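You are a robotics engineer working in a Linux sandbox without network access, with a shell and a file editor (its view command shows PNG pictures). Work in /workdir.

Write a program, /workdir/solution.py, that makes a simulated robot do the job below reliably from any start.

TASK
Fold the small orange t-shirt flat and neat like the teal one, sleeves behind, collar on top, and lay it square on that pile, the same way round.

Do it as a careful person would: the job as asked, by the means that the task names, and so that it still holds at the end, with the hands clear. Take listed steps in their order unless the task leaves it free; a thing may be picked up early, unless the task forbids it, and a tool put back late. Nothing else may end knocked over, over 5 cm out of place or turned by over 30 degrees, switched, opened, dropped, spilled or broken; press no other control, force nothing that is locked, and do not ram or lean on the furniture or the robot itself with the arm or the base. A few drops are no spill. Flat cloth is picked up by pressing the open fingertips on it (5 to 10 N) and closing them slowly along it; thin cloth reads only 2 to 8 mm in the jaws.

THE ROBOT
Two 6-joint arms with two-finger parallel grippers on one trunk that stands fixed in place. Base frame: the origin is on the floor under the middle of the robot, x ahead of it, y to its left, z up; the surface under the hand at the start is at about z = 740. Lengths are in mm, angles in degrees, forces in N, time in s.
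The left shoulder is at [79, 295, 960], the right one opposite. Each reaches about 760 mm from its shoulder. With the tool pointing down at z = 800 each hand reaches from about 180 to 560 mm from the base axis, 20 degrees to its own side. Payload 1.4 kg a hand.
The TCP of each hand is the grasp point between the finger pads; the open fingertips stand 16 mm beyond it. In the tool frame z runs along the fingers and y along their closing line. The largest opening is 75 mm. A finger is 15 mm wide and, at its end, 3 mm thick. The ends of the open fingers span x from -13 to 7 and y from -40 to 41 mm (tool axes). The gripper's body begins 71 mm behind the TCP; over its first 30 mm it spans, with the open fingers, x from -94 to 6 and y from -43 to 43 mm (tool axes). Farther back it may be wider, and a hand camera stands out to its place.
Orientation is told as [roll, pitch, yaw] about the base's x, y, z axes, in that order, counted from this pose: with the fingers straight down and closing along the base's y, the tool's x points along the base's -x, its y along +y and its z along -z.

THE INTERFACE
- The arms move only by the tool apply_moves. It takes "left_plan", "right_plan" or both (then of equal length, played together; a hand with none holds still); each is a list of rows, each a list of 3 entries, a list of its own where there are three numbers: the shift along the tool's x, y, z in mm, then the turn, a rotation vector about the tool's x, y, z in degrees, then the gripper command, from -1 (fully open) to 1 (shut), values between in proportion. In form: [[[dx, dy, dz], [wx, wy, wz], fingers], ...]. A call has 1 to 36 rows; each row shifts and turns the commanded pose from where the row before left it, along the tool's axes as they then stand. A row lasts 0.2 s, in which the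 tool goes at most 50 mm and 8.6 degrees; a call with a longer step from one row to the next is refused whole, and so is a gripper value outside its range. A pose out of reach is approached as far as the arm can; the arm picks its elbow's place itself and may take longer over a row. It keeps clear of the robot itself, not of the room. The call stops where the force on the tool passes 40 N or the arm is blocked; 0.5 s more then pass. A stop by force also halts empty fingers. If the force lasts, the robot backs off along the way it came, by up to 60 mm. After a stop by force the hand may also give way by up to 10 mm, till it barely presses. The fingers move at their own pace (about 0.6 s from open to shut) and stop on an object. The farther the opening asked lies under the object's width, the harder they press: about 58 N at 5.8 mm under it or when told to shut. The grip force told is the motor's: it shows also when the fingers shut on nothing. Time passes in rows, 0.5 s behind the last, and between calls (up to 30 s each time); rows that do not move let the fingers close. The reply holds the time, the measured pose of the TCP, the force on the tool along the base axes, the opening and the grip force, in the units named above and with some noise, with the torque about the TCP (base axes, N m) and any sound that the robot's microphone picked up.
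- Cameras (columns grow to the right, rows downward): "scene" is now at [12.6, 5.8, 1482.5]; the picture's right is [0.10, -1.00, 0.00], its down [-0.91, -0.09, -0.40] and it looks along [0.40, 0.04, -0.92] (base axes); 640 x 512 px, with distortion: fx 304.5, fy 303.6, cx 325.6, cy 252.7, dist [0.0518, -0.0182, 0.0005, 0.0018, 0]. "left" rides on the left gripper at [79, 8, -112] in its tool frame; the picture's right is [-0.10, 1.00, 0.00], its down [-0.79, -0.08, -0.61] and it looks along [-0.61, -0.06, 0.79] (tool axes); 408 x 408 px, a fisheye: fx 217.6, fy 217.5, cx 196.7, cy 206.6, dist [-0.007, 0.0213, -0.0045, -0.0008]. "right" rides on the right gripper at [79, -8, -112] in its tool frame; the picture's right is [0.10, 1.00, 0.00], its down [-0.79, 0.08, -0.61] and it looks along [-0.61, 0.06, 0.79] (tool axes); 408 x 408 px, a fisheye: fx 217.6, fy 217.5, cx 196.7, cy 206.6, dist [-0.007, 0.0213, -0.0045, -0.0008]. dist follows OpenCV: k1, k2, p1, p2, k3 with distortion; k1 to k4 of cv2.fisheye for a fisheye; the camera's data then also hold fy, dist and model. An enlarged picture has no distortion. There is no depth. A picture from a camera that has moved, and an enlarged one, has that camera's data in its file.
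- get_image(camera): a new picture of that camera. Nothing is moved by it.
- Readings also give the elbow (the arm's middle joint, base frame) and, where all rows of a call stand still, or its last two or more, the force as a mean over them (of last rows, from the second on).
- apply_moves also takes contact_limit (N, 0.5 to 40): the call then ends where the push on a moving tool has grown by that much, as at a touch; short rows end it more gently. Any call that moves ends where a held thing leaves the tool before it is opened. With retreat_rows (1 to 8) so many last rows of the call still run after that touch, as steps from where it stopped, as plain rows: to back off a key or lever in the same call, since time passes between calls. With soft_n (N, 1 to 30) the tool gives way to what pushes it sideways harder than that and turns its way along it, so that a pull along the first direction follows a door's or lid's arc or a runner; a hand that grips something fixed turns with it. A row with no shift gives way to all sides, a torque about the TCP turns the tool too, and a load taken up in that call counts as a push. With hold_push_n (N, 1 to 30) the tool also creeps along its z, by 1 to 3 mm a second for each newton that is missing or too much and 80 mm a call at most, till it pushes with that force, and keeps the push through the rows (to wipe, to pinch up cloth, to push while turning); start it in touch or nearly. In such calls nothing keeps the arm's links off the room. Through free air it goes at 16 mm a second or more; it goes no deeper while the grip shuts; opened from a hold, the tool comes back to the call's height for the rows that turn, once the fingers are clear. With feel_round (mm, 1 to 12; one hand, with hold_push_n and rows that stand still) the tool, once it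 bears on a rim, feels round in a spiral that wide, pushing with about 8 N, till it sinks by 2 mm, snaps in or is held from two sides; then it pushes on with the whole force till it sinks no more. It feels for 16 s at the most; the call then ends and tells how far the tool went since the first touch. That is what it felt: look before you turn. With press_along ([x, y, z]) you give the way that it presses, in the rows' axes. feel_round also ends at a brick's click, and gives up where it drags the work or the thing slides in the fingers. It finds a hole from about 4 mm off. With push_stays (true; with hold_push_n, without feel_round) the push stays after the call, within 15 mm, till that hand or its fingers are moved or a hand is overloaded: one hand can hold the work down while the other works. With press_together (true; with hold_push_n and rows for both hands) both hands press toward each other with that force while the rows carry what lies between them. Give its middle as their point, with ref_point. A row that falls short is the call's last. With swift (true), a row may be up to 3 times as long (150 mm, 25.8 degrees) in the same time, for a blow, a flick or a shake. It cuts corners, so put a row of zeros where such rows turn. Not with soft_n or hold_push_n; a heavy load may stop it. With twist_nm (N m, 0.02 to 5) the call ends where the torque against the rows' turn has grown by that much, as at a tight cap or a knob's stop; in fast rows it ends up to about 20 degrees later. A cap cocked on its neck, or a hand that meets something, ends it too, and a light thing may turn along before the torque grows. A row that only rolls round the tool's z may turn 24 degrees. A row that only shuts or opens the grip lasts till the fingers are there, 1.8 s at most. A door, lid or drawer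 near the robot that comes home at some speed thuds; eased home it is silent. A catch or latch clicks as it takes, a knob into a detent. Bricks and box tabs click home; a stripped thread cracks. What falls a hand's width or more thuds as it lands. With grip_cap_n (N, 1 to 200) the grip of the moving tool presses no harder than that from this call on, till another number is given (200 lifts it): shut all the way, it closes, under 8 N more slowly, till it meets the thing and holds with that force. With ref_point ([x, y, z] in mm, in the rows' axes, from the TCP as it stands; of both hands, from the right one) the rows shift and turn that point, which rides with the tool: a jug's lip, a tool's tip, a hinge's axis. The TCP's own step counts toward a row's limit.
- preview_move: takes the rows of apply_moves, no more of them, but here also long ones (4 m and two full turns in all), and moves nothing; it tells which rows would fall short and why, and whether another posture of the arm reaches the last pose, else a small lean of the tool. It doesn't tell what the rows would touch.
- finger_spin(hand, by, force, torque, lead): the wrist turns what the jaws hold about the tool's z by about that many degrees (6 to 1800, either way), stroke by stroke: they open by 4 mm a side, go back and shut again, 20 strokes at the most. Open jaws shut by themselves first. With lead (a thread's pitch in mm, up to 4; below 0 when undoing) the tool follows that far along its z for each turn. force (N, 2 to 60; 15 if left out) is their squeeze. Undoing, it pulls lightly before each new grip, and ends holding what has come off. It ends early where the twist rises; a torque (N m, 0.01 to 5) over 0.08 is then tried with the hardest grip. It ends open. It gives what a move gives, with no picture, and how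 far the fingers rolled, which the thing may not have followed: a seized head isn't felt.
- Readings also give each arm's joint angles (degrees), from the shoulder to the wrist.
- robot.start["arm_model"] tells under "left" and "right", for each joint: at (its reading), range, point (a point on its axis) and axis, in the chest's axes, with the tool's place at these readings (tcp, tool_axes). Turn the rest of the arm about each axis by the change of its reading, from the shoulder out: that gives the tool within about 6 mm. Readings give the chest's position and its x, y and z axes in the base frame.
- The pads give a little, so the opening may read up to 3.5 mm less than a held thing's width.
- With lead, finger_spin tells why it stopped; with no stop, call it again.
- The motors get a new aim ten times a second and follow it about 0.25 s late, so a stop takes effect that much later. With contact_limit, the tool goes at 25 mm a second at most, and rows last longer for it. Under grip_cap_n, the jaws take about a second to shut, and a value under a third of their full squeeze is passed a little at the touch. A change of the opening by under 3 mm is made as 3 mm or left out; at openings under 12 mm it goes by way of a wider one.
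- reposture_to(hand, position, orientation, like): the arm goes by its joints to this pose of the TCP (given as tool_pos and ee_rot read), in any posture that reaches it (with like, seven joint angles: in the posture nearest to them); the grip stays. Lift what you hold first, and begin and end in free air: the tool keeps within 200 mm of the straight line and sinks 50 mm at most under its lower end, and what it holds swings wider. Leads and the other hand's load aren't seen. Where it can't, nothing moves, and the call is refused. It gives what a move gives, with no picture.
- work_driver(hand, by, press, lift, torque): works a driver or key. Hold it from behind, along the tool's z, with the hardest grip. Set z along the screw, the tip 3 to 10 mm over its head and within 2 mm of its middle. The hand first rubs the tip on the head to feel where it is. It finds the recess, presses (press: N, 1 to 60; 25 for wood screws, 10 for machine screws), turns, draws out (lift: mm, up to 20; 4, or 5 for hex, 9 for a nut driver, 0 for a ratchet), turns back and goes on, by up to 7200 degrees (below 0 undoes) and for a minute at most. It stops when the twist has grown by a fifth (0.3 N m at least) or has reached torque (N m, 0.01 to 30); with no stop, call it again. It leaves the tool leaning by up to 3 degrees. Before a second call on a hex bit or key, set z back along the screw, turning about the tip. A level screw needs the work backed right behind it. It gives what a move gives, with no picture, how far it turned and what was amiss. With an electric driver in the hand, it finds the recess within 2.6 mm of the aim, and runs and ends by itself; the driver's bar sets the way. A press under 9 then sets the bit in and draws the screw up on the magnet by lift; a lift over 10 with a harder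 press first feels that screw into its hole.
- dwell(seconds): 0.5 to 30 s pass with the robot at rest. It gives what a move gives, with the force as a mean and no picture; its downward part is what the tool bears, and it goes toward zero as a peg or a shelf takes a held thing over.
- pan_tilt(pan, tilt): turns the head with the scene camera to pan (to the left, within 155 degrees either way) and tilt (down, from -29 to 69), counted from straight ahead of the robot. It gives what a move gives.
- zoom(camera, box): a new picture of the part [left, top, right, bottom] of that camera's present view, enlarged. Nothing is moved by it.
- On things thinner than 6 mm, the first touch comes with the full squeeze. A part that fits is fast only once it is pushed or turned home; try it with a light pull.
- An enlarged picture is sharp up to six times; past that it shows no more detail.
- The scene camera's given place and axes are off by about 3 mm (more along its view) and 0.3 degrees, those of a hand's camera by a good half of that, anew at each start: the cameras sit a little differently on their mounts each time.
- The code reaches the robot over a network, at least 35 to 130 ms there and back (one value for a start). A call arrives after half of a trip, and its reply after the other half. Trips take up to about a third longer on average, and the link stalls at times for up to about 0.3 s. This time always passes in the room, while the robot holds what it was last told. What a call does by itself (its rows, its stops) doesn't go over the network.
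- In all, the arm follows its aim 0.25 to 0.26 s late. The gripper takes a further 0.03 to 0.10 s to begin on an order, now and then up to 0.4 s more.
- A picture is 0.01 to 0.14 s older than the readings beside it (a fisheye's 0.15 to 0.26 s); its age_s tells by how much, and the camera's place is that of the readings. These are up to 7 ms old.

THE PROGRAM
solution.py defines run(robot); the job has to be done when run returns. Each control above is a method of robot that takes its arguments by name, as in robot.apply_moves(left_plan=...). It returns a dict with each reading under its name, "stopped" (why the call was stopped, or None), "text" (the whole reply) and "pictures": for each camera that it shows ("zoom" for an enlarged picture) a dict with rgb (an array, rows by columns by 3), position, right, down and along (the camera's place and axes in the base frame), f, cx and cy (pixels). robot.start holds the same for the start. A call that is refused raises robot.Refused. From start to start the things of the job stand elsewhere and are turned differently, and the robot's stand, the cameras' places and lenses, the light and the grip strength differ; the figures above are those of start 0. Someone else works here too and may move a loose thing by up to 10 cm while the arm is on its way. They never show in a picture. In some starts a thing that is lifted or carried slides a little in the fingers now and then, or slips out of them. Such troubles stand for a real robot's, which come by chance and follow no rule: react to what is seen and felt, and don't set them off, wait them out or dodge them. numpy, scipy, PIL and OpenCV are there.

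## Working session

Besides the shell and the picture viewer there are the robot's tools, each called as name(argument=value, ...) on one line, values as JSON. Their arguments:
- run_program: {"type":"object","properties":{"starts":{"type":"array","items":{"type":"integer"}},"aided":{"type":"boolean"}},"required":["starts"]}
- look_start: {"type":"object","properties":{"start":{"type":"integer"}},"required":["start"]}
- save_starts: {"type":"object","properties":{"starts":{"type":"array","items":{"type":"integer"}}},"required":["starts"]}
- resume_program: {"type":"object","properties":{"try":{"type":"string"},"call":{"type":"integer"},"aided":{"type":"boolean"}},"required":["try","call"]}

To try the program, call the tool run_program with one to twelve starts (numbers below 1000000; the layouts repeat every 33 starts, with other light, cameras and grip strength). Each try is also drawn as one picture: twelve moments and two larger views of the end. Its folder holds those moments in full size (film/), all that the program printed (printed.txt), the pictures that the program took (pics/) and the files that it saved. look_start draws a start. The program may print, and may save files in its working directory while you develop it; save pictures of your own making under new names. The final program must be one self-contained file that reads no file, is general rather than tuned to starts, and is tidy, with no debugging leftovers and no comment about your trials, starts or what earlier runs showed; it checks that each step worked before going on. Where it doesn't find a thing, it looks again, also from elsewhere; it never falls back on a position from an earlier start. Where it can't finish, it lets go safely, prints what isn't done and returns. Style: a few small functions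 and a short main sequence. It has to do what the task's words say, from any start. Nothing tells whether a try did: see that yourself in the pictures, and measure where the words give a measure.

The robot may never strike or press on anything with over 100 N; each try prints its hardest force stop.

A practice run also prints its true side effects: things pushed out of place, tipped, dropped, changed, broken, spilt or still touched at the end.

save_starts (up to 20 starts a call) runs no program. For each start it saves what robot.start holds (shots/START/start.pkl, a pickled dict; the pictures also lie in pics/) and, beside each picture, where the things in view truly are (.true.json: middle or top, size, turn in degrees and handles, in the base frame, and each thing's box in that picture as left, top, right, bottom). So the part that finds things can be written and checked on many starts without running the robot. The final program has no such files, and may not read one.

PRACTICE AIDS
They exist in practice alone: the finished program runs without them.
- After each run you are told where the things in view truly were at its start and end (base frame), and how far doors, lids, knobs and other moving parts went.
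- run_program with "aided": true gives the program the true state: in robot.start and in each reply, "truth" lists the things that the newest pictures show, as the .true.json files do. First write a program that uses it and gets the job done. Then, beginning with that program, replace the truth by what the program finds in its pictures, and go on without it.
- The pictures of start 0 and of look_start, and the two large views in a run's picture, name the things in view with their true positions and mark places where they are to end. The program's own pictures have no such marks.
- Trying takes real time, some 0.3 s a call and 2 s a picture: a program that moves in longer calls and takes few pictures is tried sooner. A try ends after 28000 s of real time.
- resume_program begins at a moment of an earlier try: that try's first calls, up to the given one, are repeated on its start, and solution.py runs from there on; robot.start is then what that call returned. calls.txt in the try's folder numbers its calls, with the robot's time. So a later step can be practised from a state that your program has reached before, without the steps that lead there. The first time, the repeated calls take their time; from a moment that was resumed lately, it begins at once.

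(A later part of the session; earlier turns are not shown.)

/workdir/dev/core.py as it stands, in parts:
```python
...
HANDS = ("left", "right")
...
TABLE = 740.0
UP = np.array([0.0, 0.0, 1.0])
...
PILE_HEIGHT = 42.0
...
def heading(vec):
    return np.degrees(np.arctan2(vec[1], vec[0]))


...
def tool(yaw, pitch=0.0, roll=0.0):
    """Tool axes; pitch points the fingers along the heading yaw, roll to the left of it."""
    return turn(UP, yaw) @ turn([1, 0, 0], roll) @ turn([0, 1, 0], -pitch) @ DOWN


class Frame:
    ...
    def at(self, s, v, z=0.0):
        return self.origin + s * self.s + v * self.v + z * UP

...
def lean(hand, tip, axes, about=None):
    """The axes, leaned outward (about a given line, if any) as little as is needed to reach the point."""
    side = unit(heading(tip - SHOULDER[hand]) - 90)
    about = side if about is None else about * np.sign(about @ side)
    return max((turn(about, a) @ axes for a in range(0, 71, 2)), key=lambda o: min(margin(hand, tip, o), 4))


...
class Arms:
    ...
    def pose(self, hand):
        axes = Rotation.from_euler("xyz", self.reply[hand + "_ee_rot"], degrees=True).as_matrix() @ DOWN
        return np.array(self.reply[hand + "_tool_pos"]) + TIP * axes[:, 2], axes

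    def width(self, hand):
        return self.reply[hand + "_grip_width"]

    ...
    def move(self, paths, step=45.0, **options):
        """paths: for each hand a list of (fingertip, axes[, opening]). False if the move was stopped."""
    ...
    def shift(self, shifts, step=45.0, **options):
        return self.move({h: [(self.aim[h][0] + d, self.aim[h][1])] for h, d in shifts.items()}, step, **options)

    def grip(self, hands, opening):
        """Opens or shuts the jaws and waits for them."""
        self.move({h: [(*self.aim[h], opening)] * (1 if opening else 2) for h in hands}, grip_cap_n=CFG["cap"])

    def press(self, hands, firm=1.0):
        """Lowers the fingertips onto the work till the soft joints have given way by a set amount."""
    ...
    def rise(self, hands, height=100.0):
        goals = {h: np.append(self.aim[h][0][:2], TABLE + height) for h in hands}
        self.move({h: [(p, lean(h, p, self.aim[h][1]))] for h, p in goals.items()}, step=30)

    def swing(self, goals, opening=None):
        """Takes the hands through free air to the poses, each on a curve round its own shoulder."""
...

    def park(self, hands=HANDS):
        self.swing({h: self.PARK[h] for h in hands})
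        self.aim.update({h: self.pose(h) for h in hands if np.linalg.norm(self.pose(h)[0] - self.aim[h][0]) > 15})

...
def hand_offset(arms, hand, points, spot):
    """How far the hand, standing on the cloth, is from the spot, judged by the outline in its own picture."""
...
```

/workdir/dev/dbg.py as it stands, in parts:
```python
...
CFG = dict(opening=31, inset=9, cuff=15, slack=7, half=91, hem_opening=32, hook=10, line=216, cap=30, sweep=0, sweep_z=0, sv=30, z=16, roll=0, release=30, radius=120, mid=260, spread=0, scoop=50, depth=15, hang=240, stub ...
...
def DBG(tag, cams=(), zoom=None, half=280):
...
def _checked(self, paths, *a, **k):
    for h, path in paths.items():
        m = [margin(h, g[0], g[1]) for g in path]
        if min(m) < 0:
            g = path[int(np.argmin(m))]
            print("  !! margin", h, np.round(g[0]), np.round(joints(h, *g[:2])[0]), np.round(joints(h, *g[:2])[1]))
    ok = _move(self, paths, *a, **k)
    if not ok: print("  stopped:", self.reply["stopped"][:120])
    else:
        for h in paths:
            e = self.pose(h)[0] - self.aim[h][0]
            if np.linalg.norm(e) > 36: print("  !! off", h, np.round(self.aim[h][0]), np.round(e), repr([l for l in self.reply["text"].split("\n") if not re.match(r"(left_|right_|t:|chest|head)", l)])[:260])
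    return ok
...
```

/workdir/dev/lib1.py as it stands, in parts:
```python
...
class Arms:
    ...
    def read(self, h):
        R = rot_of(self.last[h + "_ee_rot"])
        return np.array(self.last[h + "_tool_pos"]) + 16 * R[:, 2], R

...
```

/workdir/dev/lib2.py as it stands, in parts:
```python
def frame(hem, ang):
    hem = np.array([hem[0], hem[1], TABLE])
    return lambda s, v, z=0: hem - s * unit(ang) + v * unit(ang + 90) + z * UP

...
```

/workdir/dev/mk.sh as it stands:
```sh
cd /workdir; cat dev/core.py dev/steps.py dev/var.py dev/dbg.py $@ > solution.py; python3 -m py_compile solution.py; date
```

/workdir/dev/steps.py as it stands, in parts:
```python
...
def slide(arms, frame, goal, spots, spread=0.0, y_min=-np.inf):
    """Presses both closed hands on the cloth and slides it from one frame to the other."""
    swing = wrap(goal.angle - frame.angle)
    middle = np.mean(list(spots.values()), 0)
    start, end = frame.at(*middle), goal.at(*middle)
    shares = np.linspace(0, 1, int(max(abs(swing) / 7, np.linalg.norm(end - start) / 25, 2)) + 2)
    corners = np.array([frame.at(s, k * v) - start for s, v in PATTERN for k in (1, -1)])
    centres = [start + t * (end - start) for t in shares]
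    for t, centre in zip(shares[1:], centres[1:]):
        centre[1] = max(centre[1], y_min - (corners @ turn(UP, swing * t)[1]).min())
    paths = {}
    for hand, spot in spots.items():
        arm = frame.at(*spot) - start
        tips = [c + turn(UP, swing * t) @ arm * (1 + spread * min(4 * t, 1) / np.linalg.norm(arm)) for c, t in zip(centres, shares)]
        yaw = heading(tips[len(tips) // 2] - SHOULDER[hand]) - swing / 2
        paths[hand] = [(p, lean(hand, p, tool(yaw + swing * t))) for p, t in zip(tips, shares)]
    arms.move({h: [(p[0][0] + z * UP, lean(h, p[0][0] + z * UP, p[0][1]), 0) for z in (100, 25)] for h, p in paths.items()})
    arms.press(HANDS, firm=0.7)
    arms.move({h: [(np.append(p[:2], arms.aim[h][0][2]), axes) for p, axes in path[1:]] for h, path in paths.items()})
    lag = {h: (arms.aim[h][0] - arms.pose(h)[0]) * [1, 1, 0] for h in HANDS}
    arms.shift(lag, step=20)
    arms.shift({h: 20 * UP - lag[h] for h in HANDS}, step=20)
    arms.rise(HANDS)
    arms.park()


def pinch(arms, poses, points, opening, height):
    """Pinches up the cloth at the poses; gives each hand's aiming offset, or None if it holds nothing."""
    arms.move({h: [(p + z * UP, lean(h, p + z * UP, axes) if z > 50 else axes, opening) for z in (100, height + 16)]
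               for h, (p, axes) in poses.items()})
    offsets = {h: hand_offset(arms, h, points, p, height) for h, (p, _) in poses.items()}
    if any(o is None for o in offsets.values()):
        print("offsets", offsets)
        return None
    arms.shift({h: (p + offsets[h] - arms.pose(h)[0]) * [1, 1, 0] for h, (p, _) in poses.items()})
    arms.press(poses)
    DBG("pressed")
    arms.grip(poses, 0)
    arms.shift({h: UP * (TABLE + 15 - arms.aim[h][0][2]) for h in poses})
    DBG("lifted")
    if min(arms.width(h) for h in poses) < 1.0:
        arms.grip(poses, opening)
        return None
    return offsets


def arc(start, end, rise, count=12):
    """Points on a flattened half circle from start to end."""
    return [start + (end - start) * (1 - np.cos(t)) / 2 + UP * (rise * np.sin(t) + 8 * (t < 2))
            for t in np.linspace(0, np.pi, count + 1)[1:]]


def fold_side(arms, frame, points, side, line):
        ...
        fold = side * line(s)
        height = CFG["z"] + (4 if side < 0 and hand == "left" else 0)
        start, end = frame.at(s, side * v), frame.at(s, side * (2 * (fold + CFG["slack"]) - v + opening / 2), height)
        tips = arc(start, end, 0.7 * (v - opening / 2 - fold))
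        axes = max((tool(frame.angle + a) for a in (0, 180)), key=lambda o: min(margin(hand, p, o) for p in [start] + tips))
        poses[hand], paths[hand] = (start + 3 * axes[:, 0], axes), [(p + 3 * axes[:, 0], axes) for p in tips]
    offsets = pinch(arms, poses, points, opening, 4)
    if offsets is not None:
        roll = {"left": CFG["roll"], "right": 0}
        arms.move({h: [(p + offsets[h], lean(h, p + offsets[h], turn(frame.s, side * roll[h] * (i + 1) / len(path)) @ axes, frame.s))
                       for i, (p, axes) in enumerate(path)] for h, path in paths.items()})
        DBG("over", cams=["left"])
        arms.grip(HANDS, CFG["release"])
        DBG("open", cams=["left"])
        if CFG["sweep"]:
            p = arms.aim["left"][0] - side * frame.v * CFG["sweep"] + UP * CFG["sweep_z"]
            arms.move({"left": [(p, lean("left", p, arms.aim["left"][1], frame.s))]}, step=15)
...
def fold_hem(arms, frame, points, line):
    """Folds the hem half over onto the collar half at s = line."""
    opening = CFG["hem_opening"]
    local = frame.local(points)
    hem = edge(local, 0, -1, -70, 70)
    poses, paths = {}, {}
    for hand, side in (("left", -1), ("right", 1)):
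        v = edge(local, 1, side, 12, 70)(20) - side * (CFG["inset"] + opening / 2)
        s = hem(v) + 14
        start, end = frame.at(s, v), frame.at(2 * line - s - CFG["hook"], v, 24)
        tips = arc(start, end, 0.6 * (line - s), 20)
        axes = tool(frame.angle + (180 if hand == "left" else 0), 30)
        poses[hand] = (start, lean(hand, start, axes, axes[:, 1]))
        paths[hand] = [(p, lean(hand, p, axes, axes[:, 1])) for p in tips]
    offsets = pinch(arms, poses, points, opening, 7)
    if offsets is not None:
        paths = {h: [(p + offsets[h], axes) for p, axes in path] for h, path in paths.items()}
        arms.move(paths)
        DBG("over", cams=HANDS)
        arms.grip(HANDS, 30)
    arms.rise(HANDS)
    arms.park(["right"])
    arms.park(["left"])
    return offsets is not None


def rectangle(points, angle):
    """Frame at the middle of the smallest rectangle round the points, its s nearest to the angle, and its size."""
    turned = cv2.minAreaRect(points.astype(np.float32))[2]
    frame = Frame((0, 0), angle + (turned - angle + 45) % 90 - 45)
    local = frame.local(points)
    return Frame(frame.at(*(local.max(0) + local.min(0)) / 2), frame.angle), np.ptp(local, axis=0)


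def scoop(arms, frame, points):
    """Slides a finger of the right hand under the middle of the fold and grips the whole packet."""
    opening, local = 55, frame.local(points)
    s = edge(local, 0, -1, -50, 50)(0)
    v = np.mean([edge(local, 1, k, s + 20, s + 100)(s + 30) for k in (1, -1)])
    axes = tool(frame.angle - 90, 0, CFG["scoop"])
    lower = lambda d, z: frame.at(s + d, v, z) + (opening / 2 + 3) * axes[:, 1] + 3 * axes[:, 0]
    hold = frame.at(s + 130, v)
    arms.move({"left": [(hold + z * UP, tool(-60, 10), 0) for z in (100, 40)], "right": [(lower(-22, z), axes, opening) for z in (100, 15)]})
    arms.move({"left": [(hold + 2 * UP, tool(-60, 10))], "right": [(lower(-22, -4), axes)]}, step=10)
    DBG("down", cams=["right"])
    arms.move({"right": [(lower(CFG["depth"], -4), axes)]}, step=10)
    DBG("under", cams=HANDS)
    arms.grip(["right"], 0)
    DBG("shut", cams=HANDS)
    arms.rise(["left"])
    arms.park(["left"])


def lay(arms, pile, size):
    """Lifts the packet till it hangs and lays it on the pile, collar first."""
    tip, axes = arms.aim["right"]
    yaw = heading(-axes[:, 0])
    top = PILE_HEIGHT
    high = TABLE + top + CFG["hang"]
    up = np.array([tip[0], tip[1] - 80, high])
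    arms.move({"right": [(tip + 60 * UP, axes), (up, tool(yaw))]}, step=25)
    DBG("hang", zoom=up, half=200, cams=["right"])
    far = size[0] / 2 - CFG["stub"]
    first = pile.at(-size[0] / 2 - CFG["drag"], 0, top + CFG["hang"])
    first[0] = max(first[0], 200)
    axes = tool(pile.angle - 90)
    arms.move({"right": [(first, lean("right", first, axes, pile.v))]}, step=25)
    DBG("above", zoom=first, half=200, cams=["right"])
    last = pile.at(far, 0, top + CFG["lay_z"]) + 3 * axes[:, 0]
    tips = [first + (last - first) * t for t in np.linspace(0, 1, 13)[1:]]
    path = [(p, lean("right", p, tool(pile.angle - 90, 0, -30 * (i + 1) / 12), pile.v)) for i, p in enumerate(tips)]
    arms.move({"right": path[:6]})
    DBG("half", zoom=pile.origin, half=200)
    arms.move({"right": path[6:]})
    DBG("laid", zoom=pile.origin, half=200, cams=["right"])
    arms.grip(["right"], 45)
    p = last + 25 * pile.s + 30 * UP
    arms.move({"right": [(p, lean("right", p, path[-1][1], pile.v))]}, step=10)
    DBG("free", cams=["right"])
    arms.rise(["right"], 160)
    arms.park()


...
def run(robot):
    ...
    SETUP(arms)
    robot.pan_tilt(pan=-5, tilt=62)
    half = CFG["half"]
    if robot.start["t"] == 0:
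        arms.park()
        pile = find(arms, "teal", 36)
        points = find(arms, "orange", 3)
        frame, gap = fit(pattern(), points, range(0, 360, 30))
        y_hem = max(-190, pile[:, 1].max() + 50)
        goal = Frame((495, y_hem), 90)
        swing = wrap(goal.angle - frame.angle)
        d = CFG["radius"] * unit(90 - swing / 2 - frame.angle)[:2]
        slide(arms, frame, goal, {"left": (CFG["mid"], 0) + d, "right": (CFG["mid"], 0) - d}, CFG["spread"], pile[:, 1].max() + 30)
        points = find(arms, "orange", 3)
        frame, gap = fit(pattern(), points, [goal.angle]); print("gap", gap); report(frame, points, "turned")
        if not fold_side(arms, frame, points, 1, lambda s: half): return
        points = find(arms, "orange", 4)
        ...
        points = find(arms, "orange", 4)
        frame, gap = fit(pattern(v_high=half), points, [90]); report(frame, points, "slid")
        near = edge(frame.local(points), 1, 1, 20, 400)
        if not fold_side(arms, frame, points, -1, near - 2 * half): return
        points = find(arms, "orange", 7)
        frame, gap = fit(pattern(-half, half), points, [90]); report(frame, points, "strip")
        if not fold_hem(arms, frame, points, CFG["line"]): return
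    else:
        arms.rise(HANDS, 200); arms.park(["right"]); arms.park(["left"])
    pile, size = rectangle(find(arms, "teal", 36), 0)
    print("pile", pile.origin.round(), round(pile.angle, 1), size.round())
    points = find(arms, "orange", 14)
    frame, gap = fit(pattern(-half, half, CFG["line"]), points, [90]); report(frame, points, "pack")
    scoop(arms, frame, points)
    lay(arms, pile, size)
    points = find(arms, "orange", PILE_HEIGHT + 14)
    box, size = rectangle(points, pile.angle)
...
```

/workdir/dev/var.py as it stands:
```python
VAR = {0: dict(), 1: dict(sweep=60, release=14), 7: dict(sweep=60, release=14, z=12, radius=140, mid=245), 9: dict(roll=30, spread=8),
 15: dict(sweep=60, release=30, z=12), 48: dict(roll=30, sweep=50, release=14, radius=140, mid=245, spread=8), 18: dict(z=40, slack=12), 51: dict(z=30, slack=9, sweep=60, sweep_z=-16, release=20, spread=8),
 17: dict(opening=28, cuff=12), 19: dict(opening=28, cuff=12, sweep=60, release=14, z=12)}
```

```bash
cd /workdir/dev && python3 - <<'EOF'
s=open('steps.py').read()
s=s.replace('''    arms.move({h: [(p[0][0] + z * UP, lean(h, p[0][0] + z * UP, p[0][1]), 0) for z in (100, 25)] for h, p in paths.items()})
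''','''    arms.approach({h: p[0] for h, p in paths.items()}, 0, 25)
''')
old=s[s.index('def pinch('):s.index('def arc(')]
s=s.replace(old,'''def pinch(arms, poses, points, opening, height):
    """Pinches up the cloth at the poses; gives each hand's aiming offset, or None if it holds nothing."""
    arms.approach(poses, opening, height + 14)
    aims = {h: 2 * p - arms.pose(h)[0] for h, (p, _) in poses.items()}
    hands = list(poses)
    for last in (False, False, True):
        arms.move({h: [(np.append(aims[h][:2], TABLE + height + 14), arms.aim[h][1])] for h in hands})
        arms.press(hands)
        misses = {h: hand_offset(arms, h, points, poses[h][0]) for h in hands}
        DBG("pressed %s" % {h: m if m is None else m[:2].tolist() for h, m in misses.items()})
        hands = [h for h, m in misses.items() if m is not None and np.linalg.norm(m) > 3.5]
        if last or not hands:
            break
        aims.update({h: arms.aim[h][0] + misses[h] for h in hands})
        arms.shift({h: UP * (TABLE + height + 14 - arms.aim[h][0][2]) for h in hands})
    offsets = {h: (arms.pose(h)[0] - p) * [1, 1, 0] for h, (p, _) in poses.items()}
    arms.grip(poses, 0)
    arms.shift({h: UP * (TABLE + 18 - arms.aim[h][0][2]) for h in poses})
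    DBG("lifted")
    if min(arms.width(h) for h in poses) < 1.0:
        arms.grip(poses, opening)
        return None
    return offsets


''')
old=s[s.index('        roll = {"left": CFG["roll"]'):s.index('    arms.rise(HANDS)\n    arms.park()\n    return offsets is not None\n\n\ndef fold_hem')]
s=s.replace(old,'''        arms.move({h: [(p + offsets[h], lean(h, p + offsets[h], axes, frame.s)) for p, axes in path] for h, path in paths.items()})
        arms.grip(HANDS, CFG["release"])
        ends = {h: arms.aim[h][0] - side * frame.v * d for h, d in (("left", CFG["sweep"]), ("right", CFG["sweep_r"]))}
        arms.move({h: [(p, lean(h, p, arms.aim[h][1], frame.s))] for h, p in ends.items()}, step=15)
        DBG("swept")
''')
s=s.replace('''(180 if hand == "left" else 0), 30)''','''(180 if hand == "left" else 0), CFG["pitch"][hand])''')
old=s[s.index('        paths = {h: [(p + offsets[h], axes) for p, axes in path] for h, path in paths.items()}\n        arms.move(paths)'):s.index('def rectangle(')]
s=s.replace(old,'''        arms.move({h: [(p + offsets[h], lean(h, p + offsets[h], axes, frame.v)) for p, axes in path] for h, path in paths.items()})
        DBG("over")
        arms.grip(HANDS, 30)
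        if CFG["comb"]:
            back = {h: path[-1][0] + offsets[h] - frame.s * 55 + frame.v * (15 if h == "left" else -15) for h, path in paths.items()}
            arms.shift({h: 45 * UP for h in HANDS})
            axes = {"left": tool(frame.angle + 180, 10), "right": tool(frame.angle, 25)}
            way = lambda h, d, z: (back[h] + frame.s * d + (z - 24) * UP, lean(h, back[h] + frame.s * d + (z - 24) * UP, axes[h], frame.v), 0)
            arms.move({h: [way(h, 0, 70), way(h, 0, CFG["comb"])] for h in HANDS}, step=15)
            DBG("comb", cams=["left"])
            arms.move({h: [way(h, d, CFG["comb"]) for d in (40, 80, 115)] for h in HANDS}, step=15)
            DBG("combed", cams=["left"])
    arms.rise(HANDS)
    arms.park()
    return offsets is not None


''')
old=s[s.index('    arms.move({"left": [(hold + z * UP'):s.index('    DBG("under"')]
s=s.replace(old,'''    arms.approach({"left": (hold, tool(-60, 10))}, 0, 40)
    arms.approach({"right": (lower(-22, 0), axes)}, opening, 15)
    arms.move({"left": [(hold + 2 * UP, tool(-60, 10))], "right": [(lower(-22, -12), axes)]}, step=8)
    floor = arms.pose("right")[0][2] - lower(0, 0)[2]
    DBG("down %.0f" % floor)
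    arms.move({"right": [(lower(-22, floor + CFG["hover"]), axes), (lower(CFG["depth"], floor + CFG["hover"] + 1), axes)]}, step=8)
''')
s=s.replace('DBG("under", cams=HANDS)','DBG("under", cams=["right"])').replace('DBG("shut", cams=HANDS)','DBG("shut", cams=["right"])')
old=s[s.index('    tip, axes = arms.aim["right"]\n    yaw'):s.index('    last = pile.at(')]
s=s.replace(old,'''    tip, axes = arms.aim["right"]
    top = PILE_HEIGHT
    up, hanging = np.array([310.0, -130.0, TABLE + top + CFG["hang"]]), tool(heading(-axes[:, 0]))
    arms.move({"right": [(tip + 60 * UP, axes), (up, lean("right", up, hanging))]}, step=25)
    DBG("hang", zoom=up, half=200)
    far = size[0] / 2 - CFG["stub"]
    first = pile.at(-size[0] / 2 - CFG["drag"], 0, top + CFG["hang"])
    first += pile.s * max(185 + 91 * abs(pile.s[1]) - first[0], 0) / pile.s[0]
    axes = tool(pile.angle - 90)
    arms.move({"right": [(p, lean("right", p, axes, pile.v)) for p in (up - [0, 60, 0], first)]}, step=25)
    DBG("above", zoom=first, half=200, cams=["right"])
''')
s=s.replace('''        y_hem = max(-190,''','''        y_hem = max(-175,''')
s=s.replace('''arms.park(["right"]); arms.park(["left"])''','arms.park()')
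open('steps.py','w').write(s)
s=open('core.py').read()
s=s.replace('''    def park(self, hands=HANDS):''','''    def approach(self, poses, opening, height):
        """Brings the fingertips from above to that height over the poses."""
        self.swing({h: (p + 100 * UP, axes) for h, (p, axes) in poses.items()}, opening)
        self.move({h: [(p + height * UP, lean(h, p + height * UP, axes, axes[:, 1]))] for h, (p, axes) in poses.items()})

    def park(self, hands=HANDS):''')
open('core.py','w').write(s)
s=open('dbg.py').read()
import re
s=re.sub(r'CFG = dict\(.*\)\n','CFG = dict(opening=33, inset=9, cuff=16, slack=7, half=91, hem_opening=32, hook=10, line=216, cap=30, sweep=60, sweep_r=25, sv=30, z=14, release=14, radius=140, mid=245, spread=4, scoop=50, depth=15, hang=220, stub=15, drag=40, lay_z=22, hover=1, comb=0, pitch=dict(left=38, right=30))\n',s,count=1)
s=s.replace('''self.reply["stopped"][:120])''','''str(self.reply["stopped"])[:120], [l[:200] for l in self.reply["text"].split("\\n") if "out of reach" in l])''')
open('dbg.py','w').write(s)
open('var.py','w').write('''VAR = {0: dict(comb=24), 1: dict(comb=30), 7: dict(), 9: dict(comb=18), 15: dict(comb=24, spread=0), 48: dict(depth=25), 18: dict(comb=24, depth=25), 51: dict(comb=30, depth=5), 17: dict(comb=18, drag=80), 19: dict(comb=24, drag=0)}
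''')
EOF
bash mk.sh
```

```text
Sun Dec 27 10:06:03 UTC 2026
```

run_program(starts=[0,1,7,9,15,48,18,51,17,19], aided=true)

```text
start 0: the program ran to its end; ended at 167 s after 132 calls; force stops 1, the hardest at 40 N; side effects: none; picture: runs/011_start0/film.png
truly, at the start (base frame, mm): small orange t-shirt middle [445.0, 68.0, 742.0], its own corners (two of the hem, then the upper outer ends) [[697.0, 201.0, 742.0], [652.0, -129.0, 742.0], [297.0, -167.0, 743.0], [366.0, 333.0, 743.0]], the middle of its top edge [244.0, 95.0, 742.0], 100% lying open; folded teal t-shirt middle [449.0, -390.0, 771.0], turned 114.0 degrees; folded yellow t-shirt middle [436.0, -386.0, 750.0], turned 112.0 degrees
truly, at the end (base frame, mm): small orange t-shirt middle [350.0, 135.0, 754.0], its own corners (two of the hem, then the upper outer ends) [[407.0, 207.0, 797.0], [307.0, 217.0, 768.0], [401.0, 145.0, 755.0], [299.0, 153.0, 750.0]], the middle of its top edge [340.0, 241.0, 742.0], 25% lying open; folded teal t-shirt middle [449.0, -390.0, 771.0], turned 114.0 degrees; folded yellow t-shirt middle [436.0, -386.0, 750.0], turned 112.0 degrees

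start 1: the program ran to its end; ended at 174 s after 135 calls; force stops 0; side effects: none; picture: runs/011_start1/film.png
truly, at the start (base frame, mm): small orange t-shirt middle [435.0, 23.0, 742.0], its own corners (two of the hem, then the upper outer ends) [[648.0, 213.0, 742.0], [683.0, -118.0, 742.0], [347.0, -240.0, 743.0], [294.0, 262.0, 743.0]], the middle of its top edge [233.0, 2.0, 742.0], 100% lying open; folded teal t-shirt middle [364.0, -412.0, 771.0], turned 97.0 degrees; folded yellow t-shirt middle [351.0, -410.0, 750.0], turned 94.0 degrees
truly, at the end (base frame, mm): small orange t-shirt middle [353.0, 125.0, 754.0], its own corners (two of the hem, then the upper outer ends) [[392.0, 200.0, 770.0], [319.0, 210.0, 768.0], [418.0, 139.0, 751.0], [305.0, 157.0, 749.0]], the middle of its top edge [341.0, 240.0, 742.0], 26% lying open; folded teal t-shirt middle [364.0, -412.0, 771.0], turned 97.0 degrees; folded yellow t-shirt middle [351.0, -410.0, 750.0], turned 94.0 degrees

start 7: the program ran to its end; ended at 179 s after 133 calls; force stops 0; side effects: none; picture: runs/011_start7/film.png
truly, at the start (base frame, mm): small orange t-shirt middle [429.0, -1.0, 742.0], its own corners (two of the hem, then the upper outer ends) [[668.0, 155.0, 742.0], [652.0, -178.0, 742.0], [302.0, -247.0, 743.0], [326.0, 257.0, 743.0]], the middle of its top edge [226.0, 9.0, 742.0], 100% lying open; folded teal t-shirt middle [415.0, -405.0, 771.0], turned 100.0 degrees; folded yellow t-shirt middle [402.0, -406.0, 750.0], turned 98.0 degrees
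truly, at the end (base frame, mm): small orange t-shirt middle [429.0, -396.0, 798.0], its own corners (two of the hem, then the upper outer ends) [[340.0, -471.0, 791.0], [306.0, -290.0, 746.0], [435.0, -454.0, 804.0], [393.0, -352.0, 798.0]], the middle of its top edge [326.0, -409.0, 785.0], 26% lying open; folded teal t-shirt middle [415.0, -405.0, 771.0], turned 100.0 degrees; folded yellow t-shirt middle [402.0, -406.0, 750.0], turned 98.0 degrees

start 9: the program ran to its end; ended at 160 s after 135 calls; force stops 0; side effects: none; picture: runs/011_start9/film.png
truly, at the start (base frame, mm): small orange t-shirt middle [456.0, 116.0, 742.0], its own corners (two of the hem, then the upper outer ends) [[723.0, 218.0, 742.0], [637.0, -104.0, 742.0], [280.0, -98.0, 743.0], [410.0, 390.0, 743.0]], the middle of its top edge [260.0, 169.0, 742.0], 100% lying open; folded teal t-shirt middle [367.0, -294.0, 771.0], turned 84.0 degrees; folded yellow t-shirt middle [357.0, -279.0, 750.0], turned 81.0 degrees
truly, at the end (base frame, mm): small orange t-shirt middle [349.0, 177.0, 755.0], its own corners (two of the hem, then the upper outer ends) [[390.0, 277.0, 795.0], [312.0, 275.0, 765.0], [372.0, 181.0, 753.0], [338.0, 210.0, 756.0]], the middle of its top edge [347.0, 284.0, 742.0], 26% lying open; folded teal t-shirt middle [367.0, -294.0, 771.0], turned 84.0 degrees

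start 15: the program ran to its end; ended at 174 s after 139 calls; force stops 0; side effects: none; picture: runs/011_start15/film.png
truly, at the start (base frame, mm): small orange t-shirt middle [520.0, 131.0, 742.0], its own corners (two of the hem, then the upper outer ends) [[713.0, 341.0, 742.0], [781.0, 15.0, 742.0], [459.0, -140.0, 743.0], [356.0, 355.0, 743.0]], the middle of its top edge [321.0, 90.0, 742.0], 100% lying open; folded teal t-shirt middle [552.0, -340.0, 771.0], turned 101.0 degrees; folded yellow t-shirt middle [539.0, -341.0, 750.0], turned 99.0 degrees
truly, at the end (base frame, mm): small orange t-shirt middle [360.0, 142.0, 754.0], its own corners (two of the hem, then the upper outer ends) [[389.0, 211.0, 796.0], [319.0, 255.0, 776.0], [403.0, 126.0, 756.0], [341.0, 160.0, 760.0]], the middle of its top edge [355.0, 237.0, 742.0], 25% lying open

start 48: the program ran to its end; ended at 172 s after 125 calls; force stops 0; side effects: none; picture: runs/011_start48/film.png
truly, at the start (base frame, mm): small orange t-shirt middle [520.0, 131.0, 742.0], its own corners (two of the hem, then the upper outer ends) [[713.0, 340.0, 742.0], [781.0, 14.0, 742.0], [459.0, -140.0, 743.0], [357.0, 354.0, 743.0]], the middle of its top edge [321.0, 89.0, 742.0], 100% lying open
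truly, at the end (base frame, mm): small orange t-shirt middle [577.0, -347.0, 801.0], its own corners (two of the hem, then the upper outer ends) [[491.0, -401.0, 791.0], [443.0, -279.0, 782.0], [585.0, -408.0, 800.0], [592.0, -331.0, 787.0]], the middle of its top edge [463.0, -372.0, 783.0], 26% lying open

start 18: the program ran to its end; ended at 171 s after 147 calls; force stops 0; side effects: none; picture: runs/011_start18/film.png
truly, at the start (base frame, mm): small orange t-shirt middle [445.0, 132.0, 742.0], its own corners (two of the hem, then the upper outer ends) [[654.0, 326.0, 742.0], [695.0, -5.0, 742.0], [362.0, -133.0, 743.0], [300.0, 368.0, 743.0]], the middle of its top edge [244.0, 107.0, 742.0], 100% lying open; folded teal t-shirt middle [355.0, -295.0, 771.0], turned 78.0 degrees; folded yellow t-shirt middle [347.0, -282.0, 750.0], turned 76.0 degrees
truly, at the end (base frame, mm): small orange t-shirt middle [337.0, 181.0, 755.0], its own corners (two of the hem, then the upper outer ends) [[409.0, 273.0, 782.0], [305.0, 303.0, 757.0], [351.0, 205.0, 760.0], [324.0, 186.0, 764.0]], the middle of its top edge [338.0, 289.0, 742.0], 26% lying open; folded teal t-shirt middle [355.0, -295.0, 771.0], turned 78.0 degrees

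start 51: the program ran to its end; ended at 185 s after 140 calls; force stops 0; side effects: none; picture: runs/011_start51/film.png
truly, at the start (base frame, mm): small orange t-shirt middle [445.0, 132.0, 742.0], its own corners (two of the hem, then the upper outer ends) [[654.0, 326.0, 742.0], [695.0, -5.0, 742.0], [362.0, -133.0, 743.0], [300.0, 368.0, 743.0]], the middle of its top edge [244.0, 107.0, 742.0], 100% lying open; folded teal t-shirt middle [355.0, -295.0, 771.0], turned 78.0 degrees; folded yellow t-shirt middle [347.0, -282.0, 750.0], turned 76.0 degrees
truly, at the end (base frame, mm): small orange t-shirt middle [324.0, -278.0, 797.0], its own corners (two of the hem, then the upper outer ends) [[295.0, -272.0, 784.0], [366.0, -266.0, 783.0], [204.0, -239.0, 750.0], [202.0, -328.0, 741.0]], the middle of its top edge [273.0, -226.0, 786.0], 29% lying open; folded teal t-shirt middle [355.0, -295.0, 771.0], turned 78.0 degrees

start 17: the program ran to its end; ended at 168 s after 140 calls; force stops 0; side effects: none; picture: runs/011_start17/film.png
truly, at the start (base frame, mm): small orange t-shirt middle [404.0, -49.0, 742.0], its own corners (two of the hem, then the upper outer ends) [[613.0, 145.0, 742.0], [654.0, -186.0, 742.0], [321.0, -313.0, 743.0], [259.0, 187.0, 743.0]], the middle of its top edge [203.0, -74.0, 742.0], 100% lying open; folded teal t-shirt middle [371.0, -511.0, 771.0], turned 79.0 degrees; folded yellow t-shirt middle [363.0, -497.0, 750.0], turned 76.0 degrees
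truly, at the end (base frame, mm): small orange t-shirt middle [380.0, -502.0, 796.0], its own corners (two of the hem, then the upper outer ends) [[232.0, -523.0, 755.0], [305.0, -410.0, 788.0], [347.0, -540.0, 790.0], [402.0, -459.0, 799.0]], the middle of its top edge [281.0, -458.0, 803.0], 28% lying open; folded teal t-shirt middle [371.0, -511.0, 771.0], turned 79.0 degrees; folded yellow t-shirt middle [363.0, -497.0, 750.0], turned 76.0 degrees

start 19: the program ran to its end; ended at 165 s after 141 calls; force stops 0; side effects: none; picture: runs/011_start19/film.png
truly, at the start (base frame, mm): small orange t-shirt middle [440.0, 53.0, 742.0], its own corners (two of the hem, then the upper outer ends) [[666.0, 226.0, 742.0], [677.0, -107.0, 742.0], [333.0, -203.0, 743.0], [317.0, 301.0, 743.0]], the middle of its top edge [237.0, 46.0, 742.0], 100% lying open; folded teal t-shirt middle [355.0, -374.0, 771.0], turned 115.0 degrees; folded yellow t-shirt middle [343.0, -369.0, 750.0], turned 113.0 degrees
truly, at the end (base frame, mm): small orange t-shirt middle [364.0, 157.0, 755.0], its own corners (two of the hem, then the upper outer ends) [[396.0, 248.0, 794.0], [336.0, 269.0, 784.0], [408.0, 153.0, 753.0], [327.0, 172.0, 756.0]], the middle of its top edge [356.0, 252.0, 742.0], 24% lying open; folded teal t-shirt middle [355.0, -374.0, 771.0], turned 115.0 degrees; folded yellow t-shirt middle [343.0, -369.0, 750.0], turned 113.0 degrees
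```

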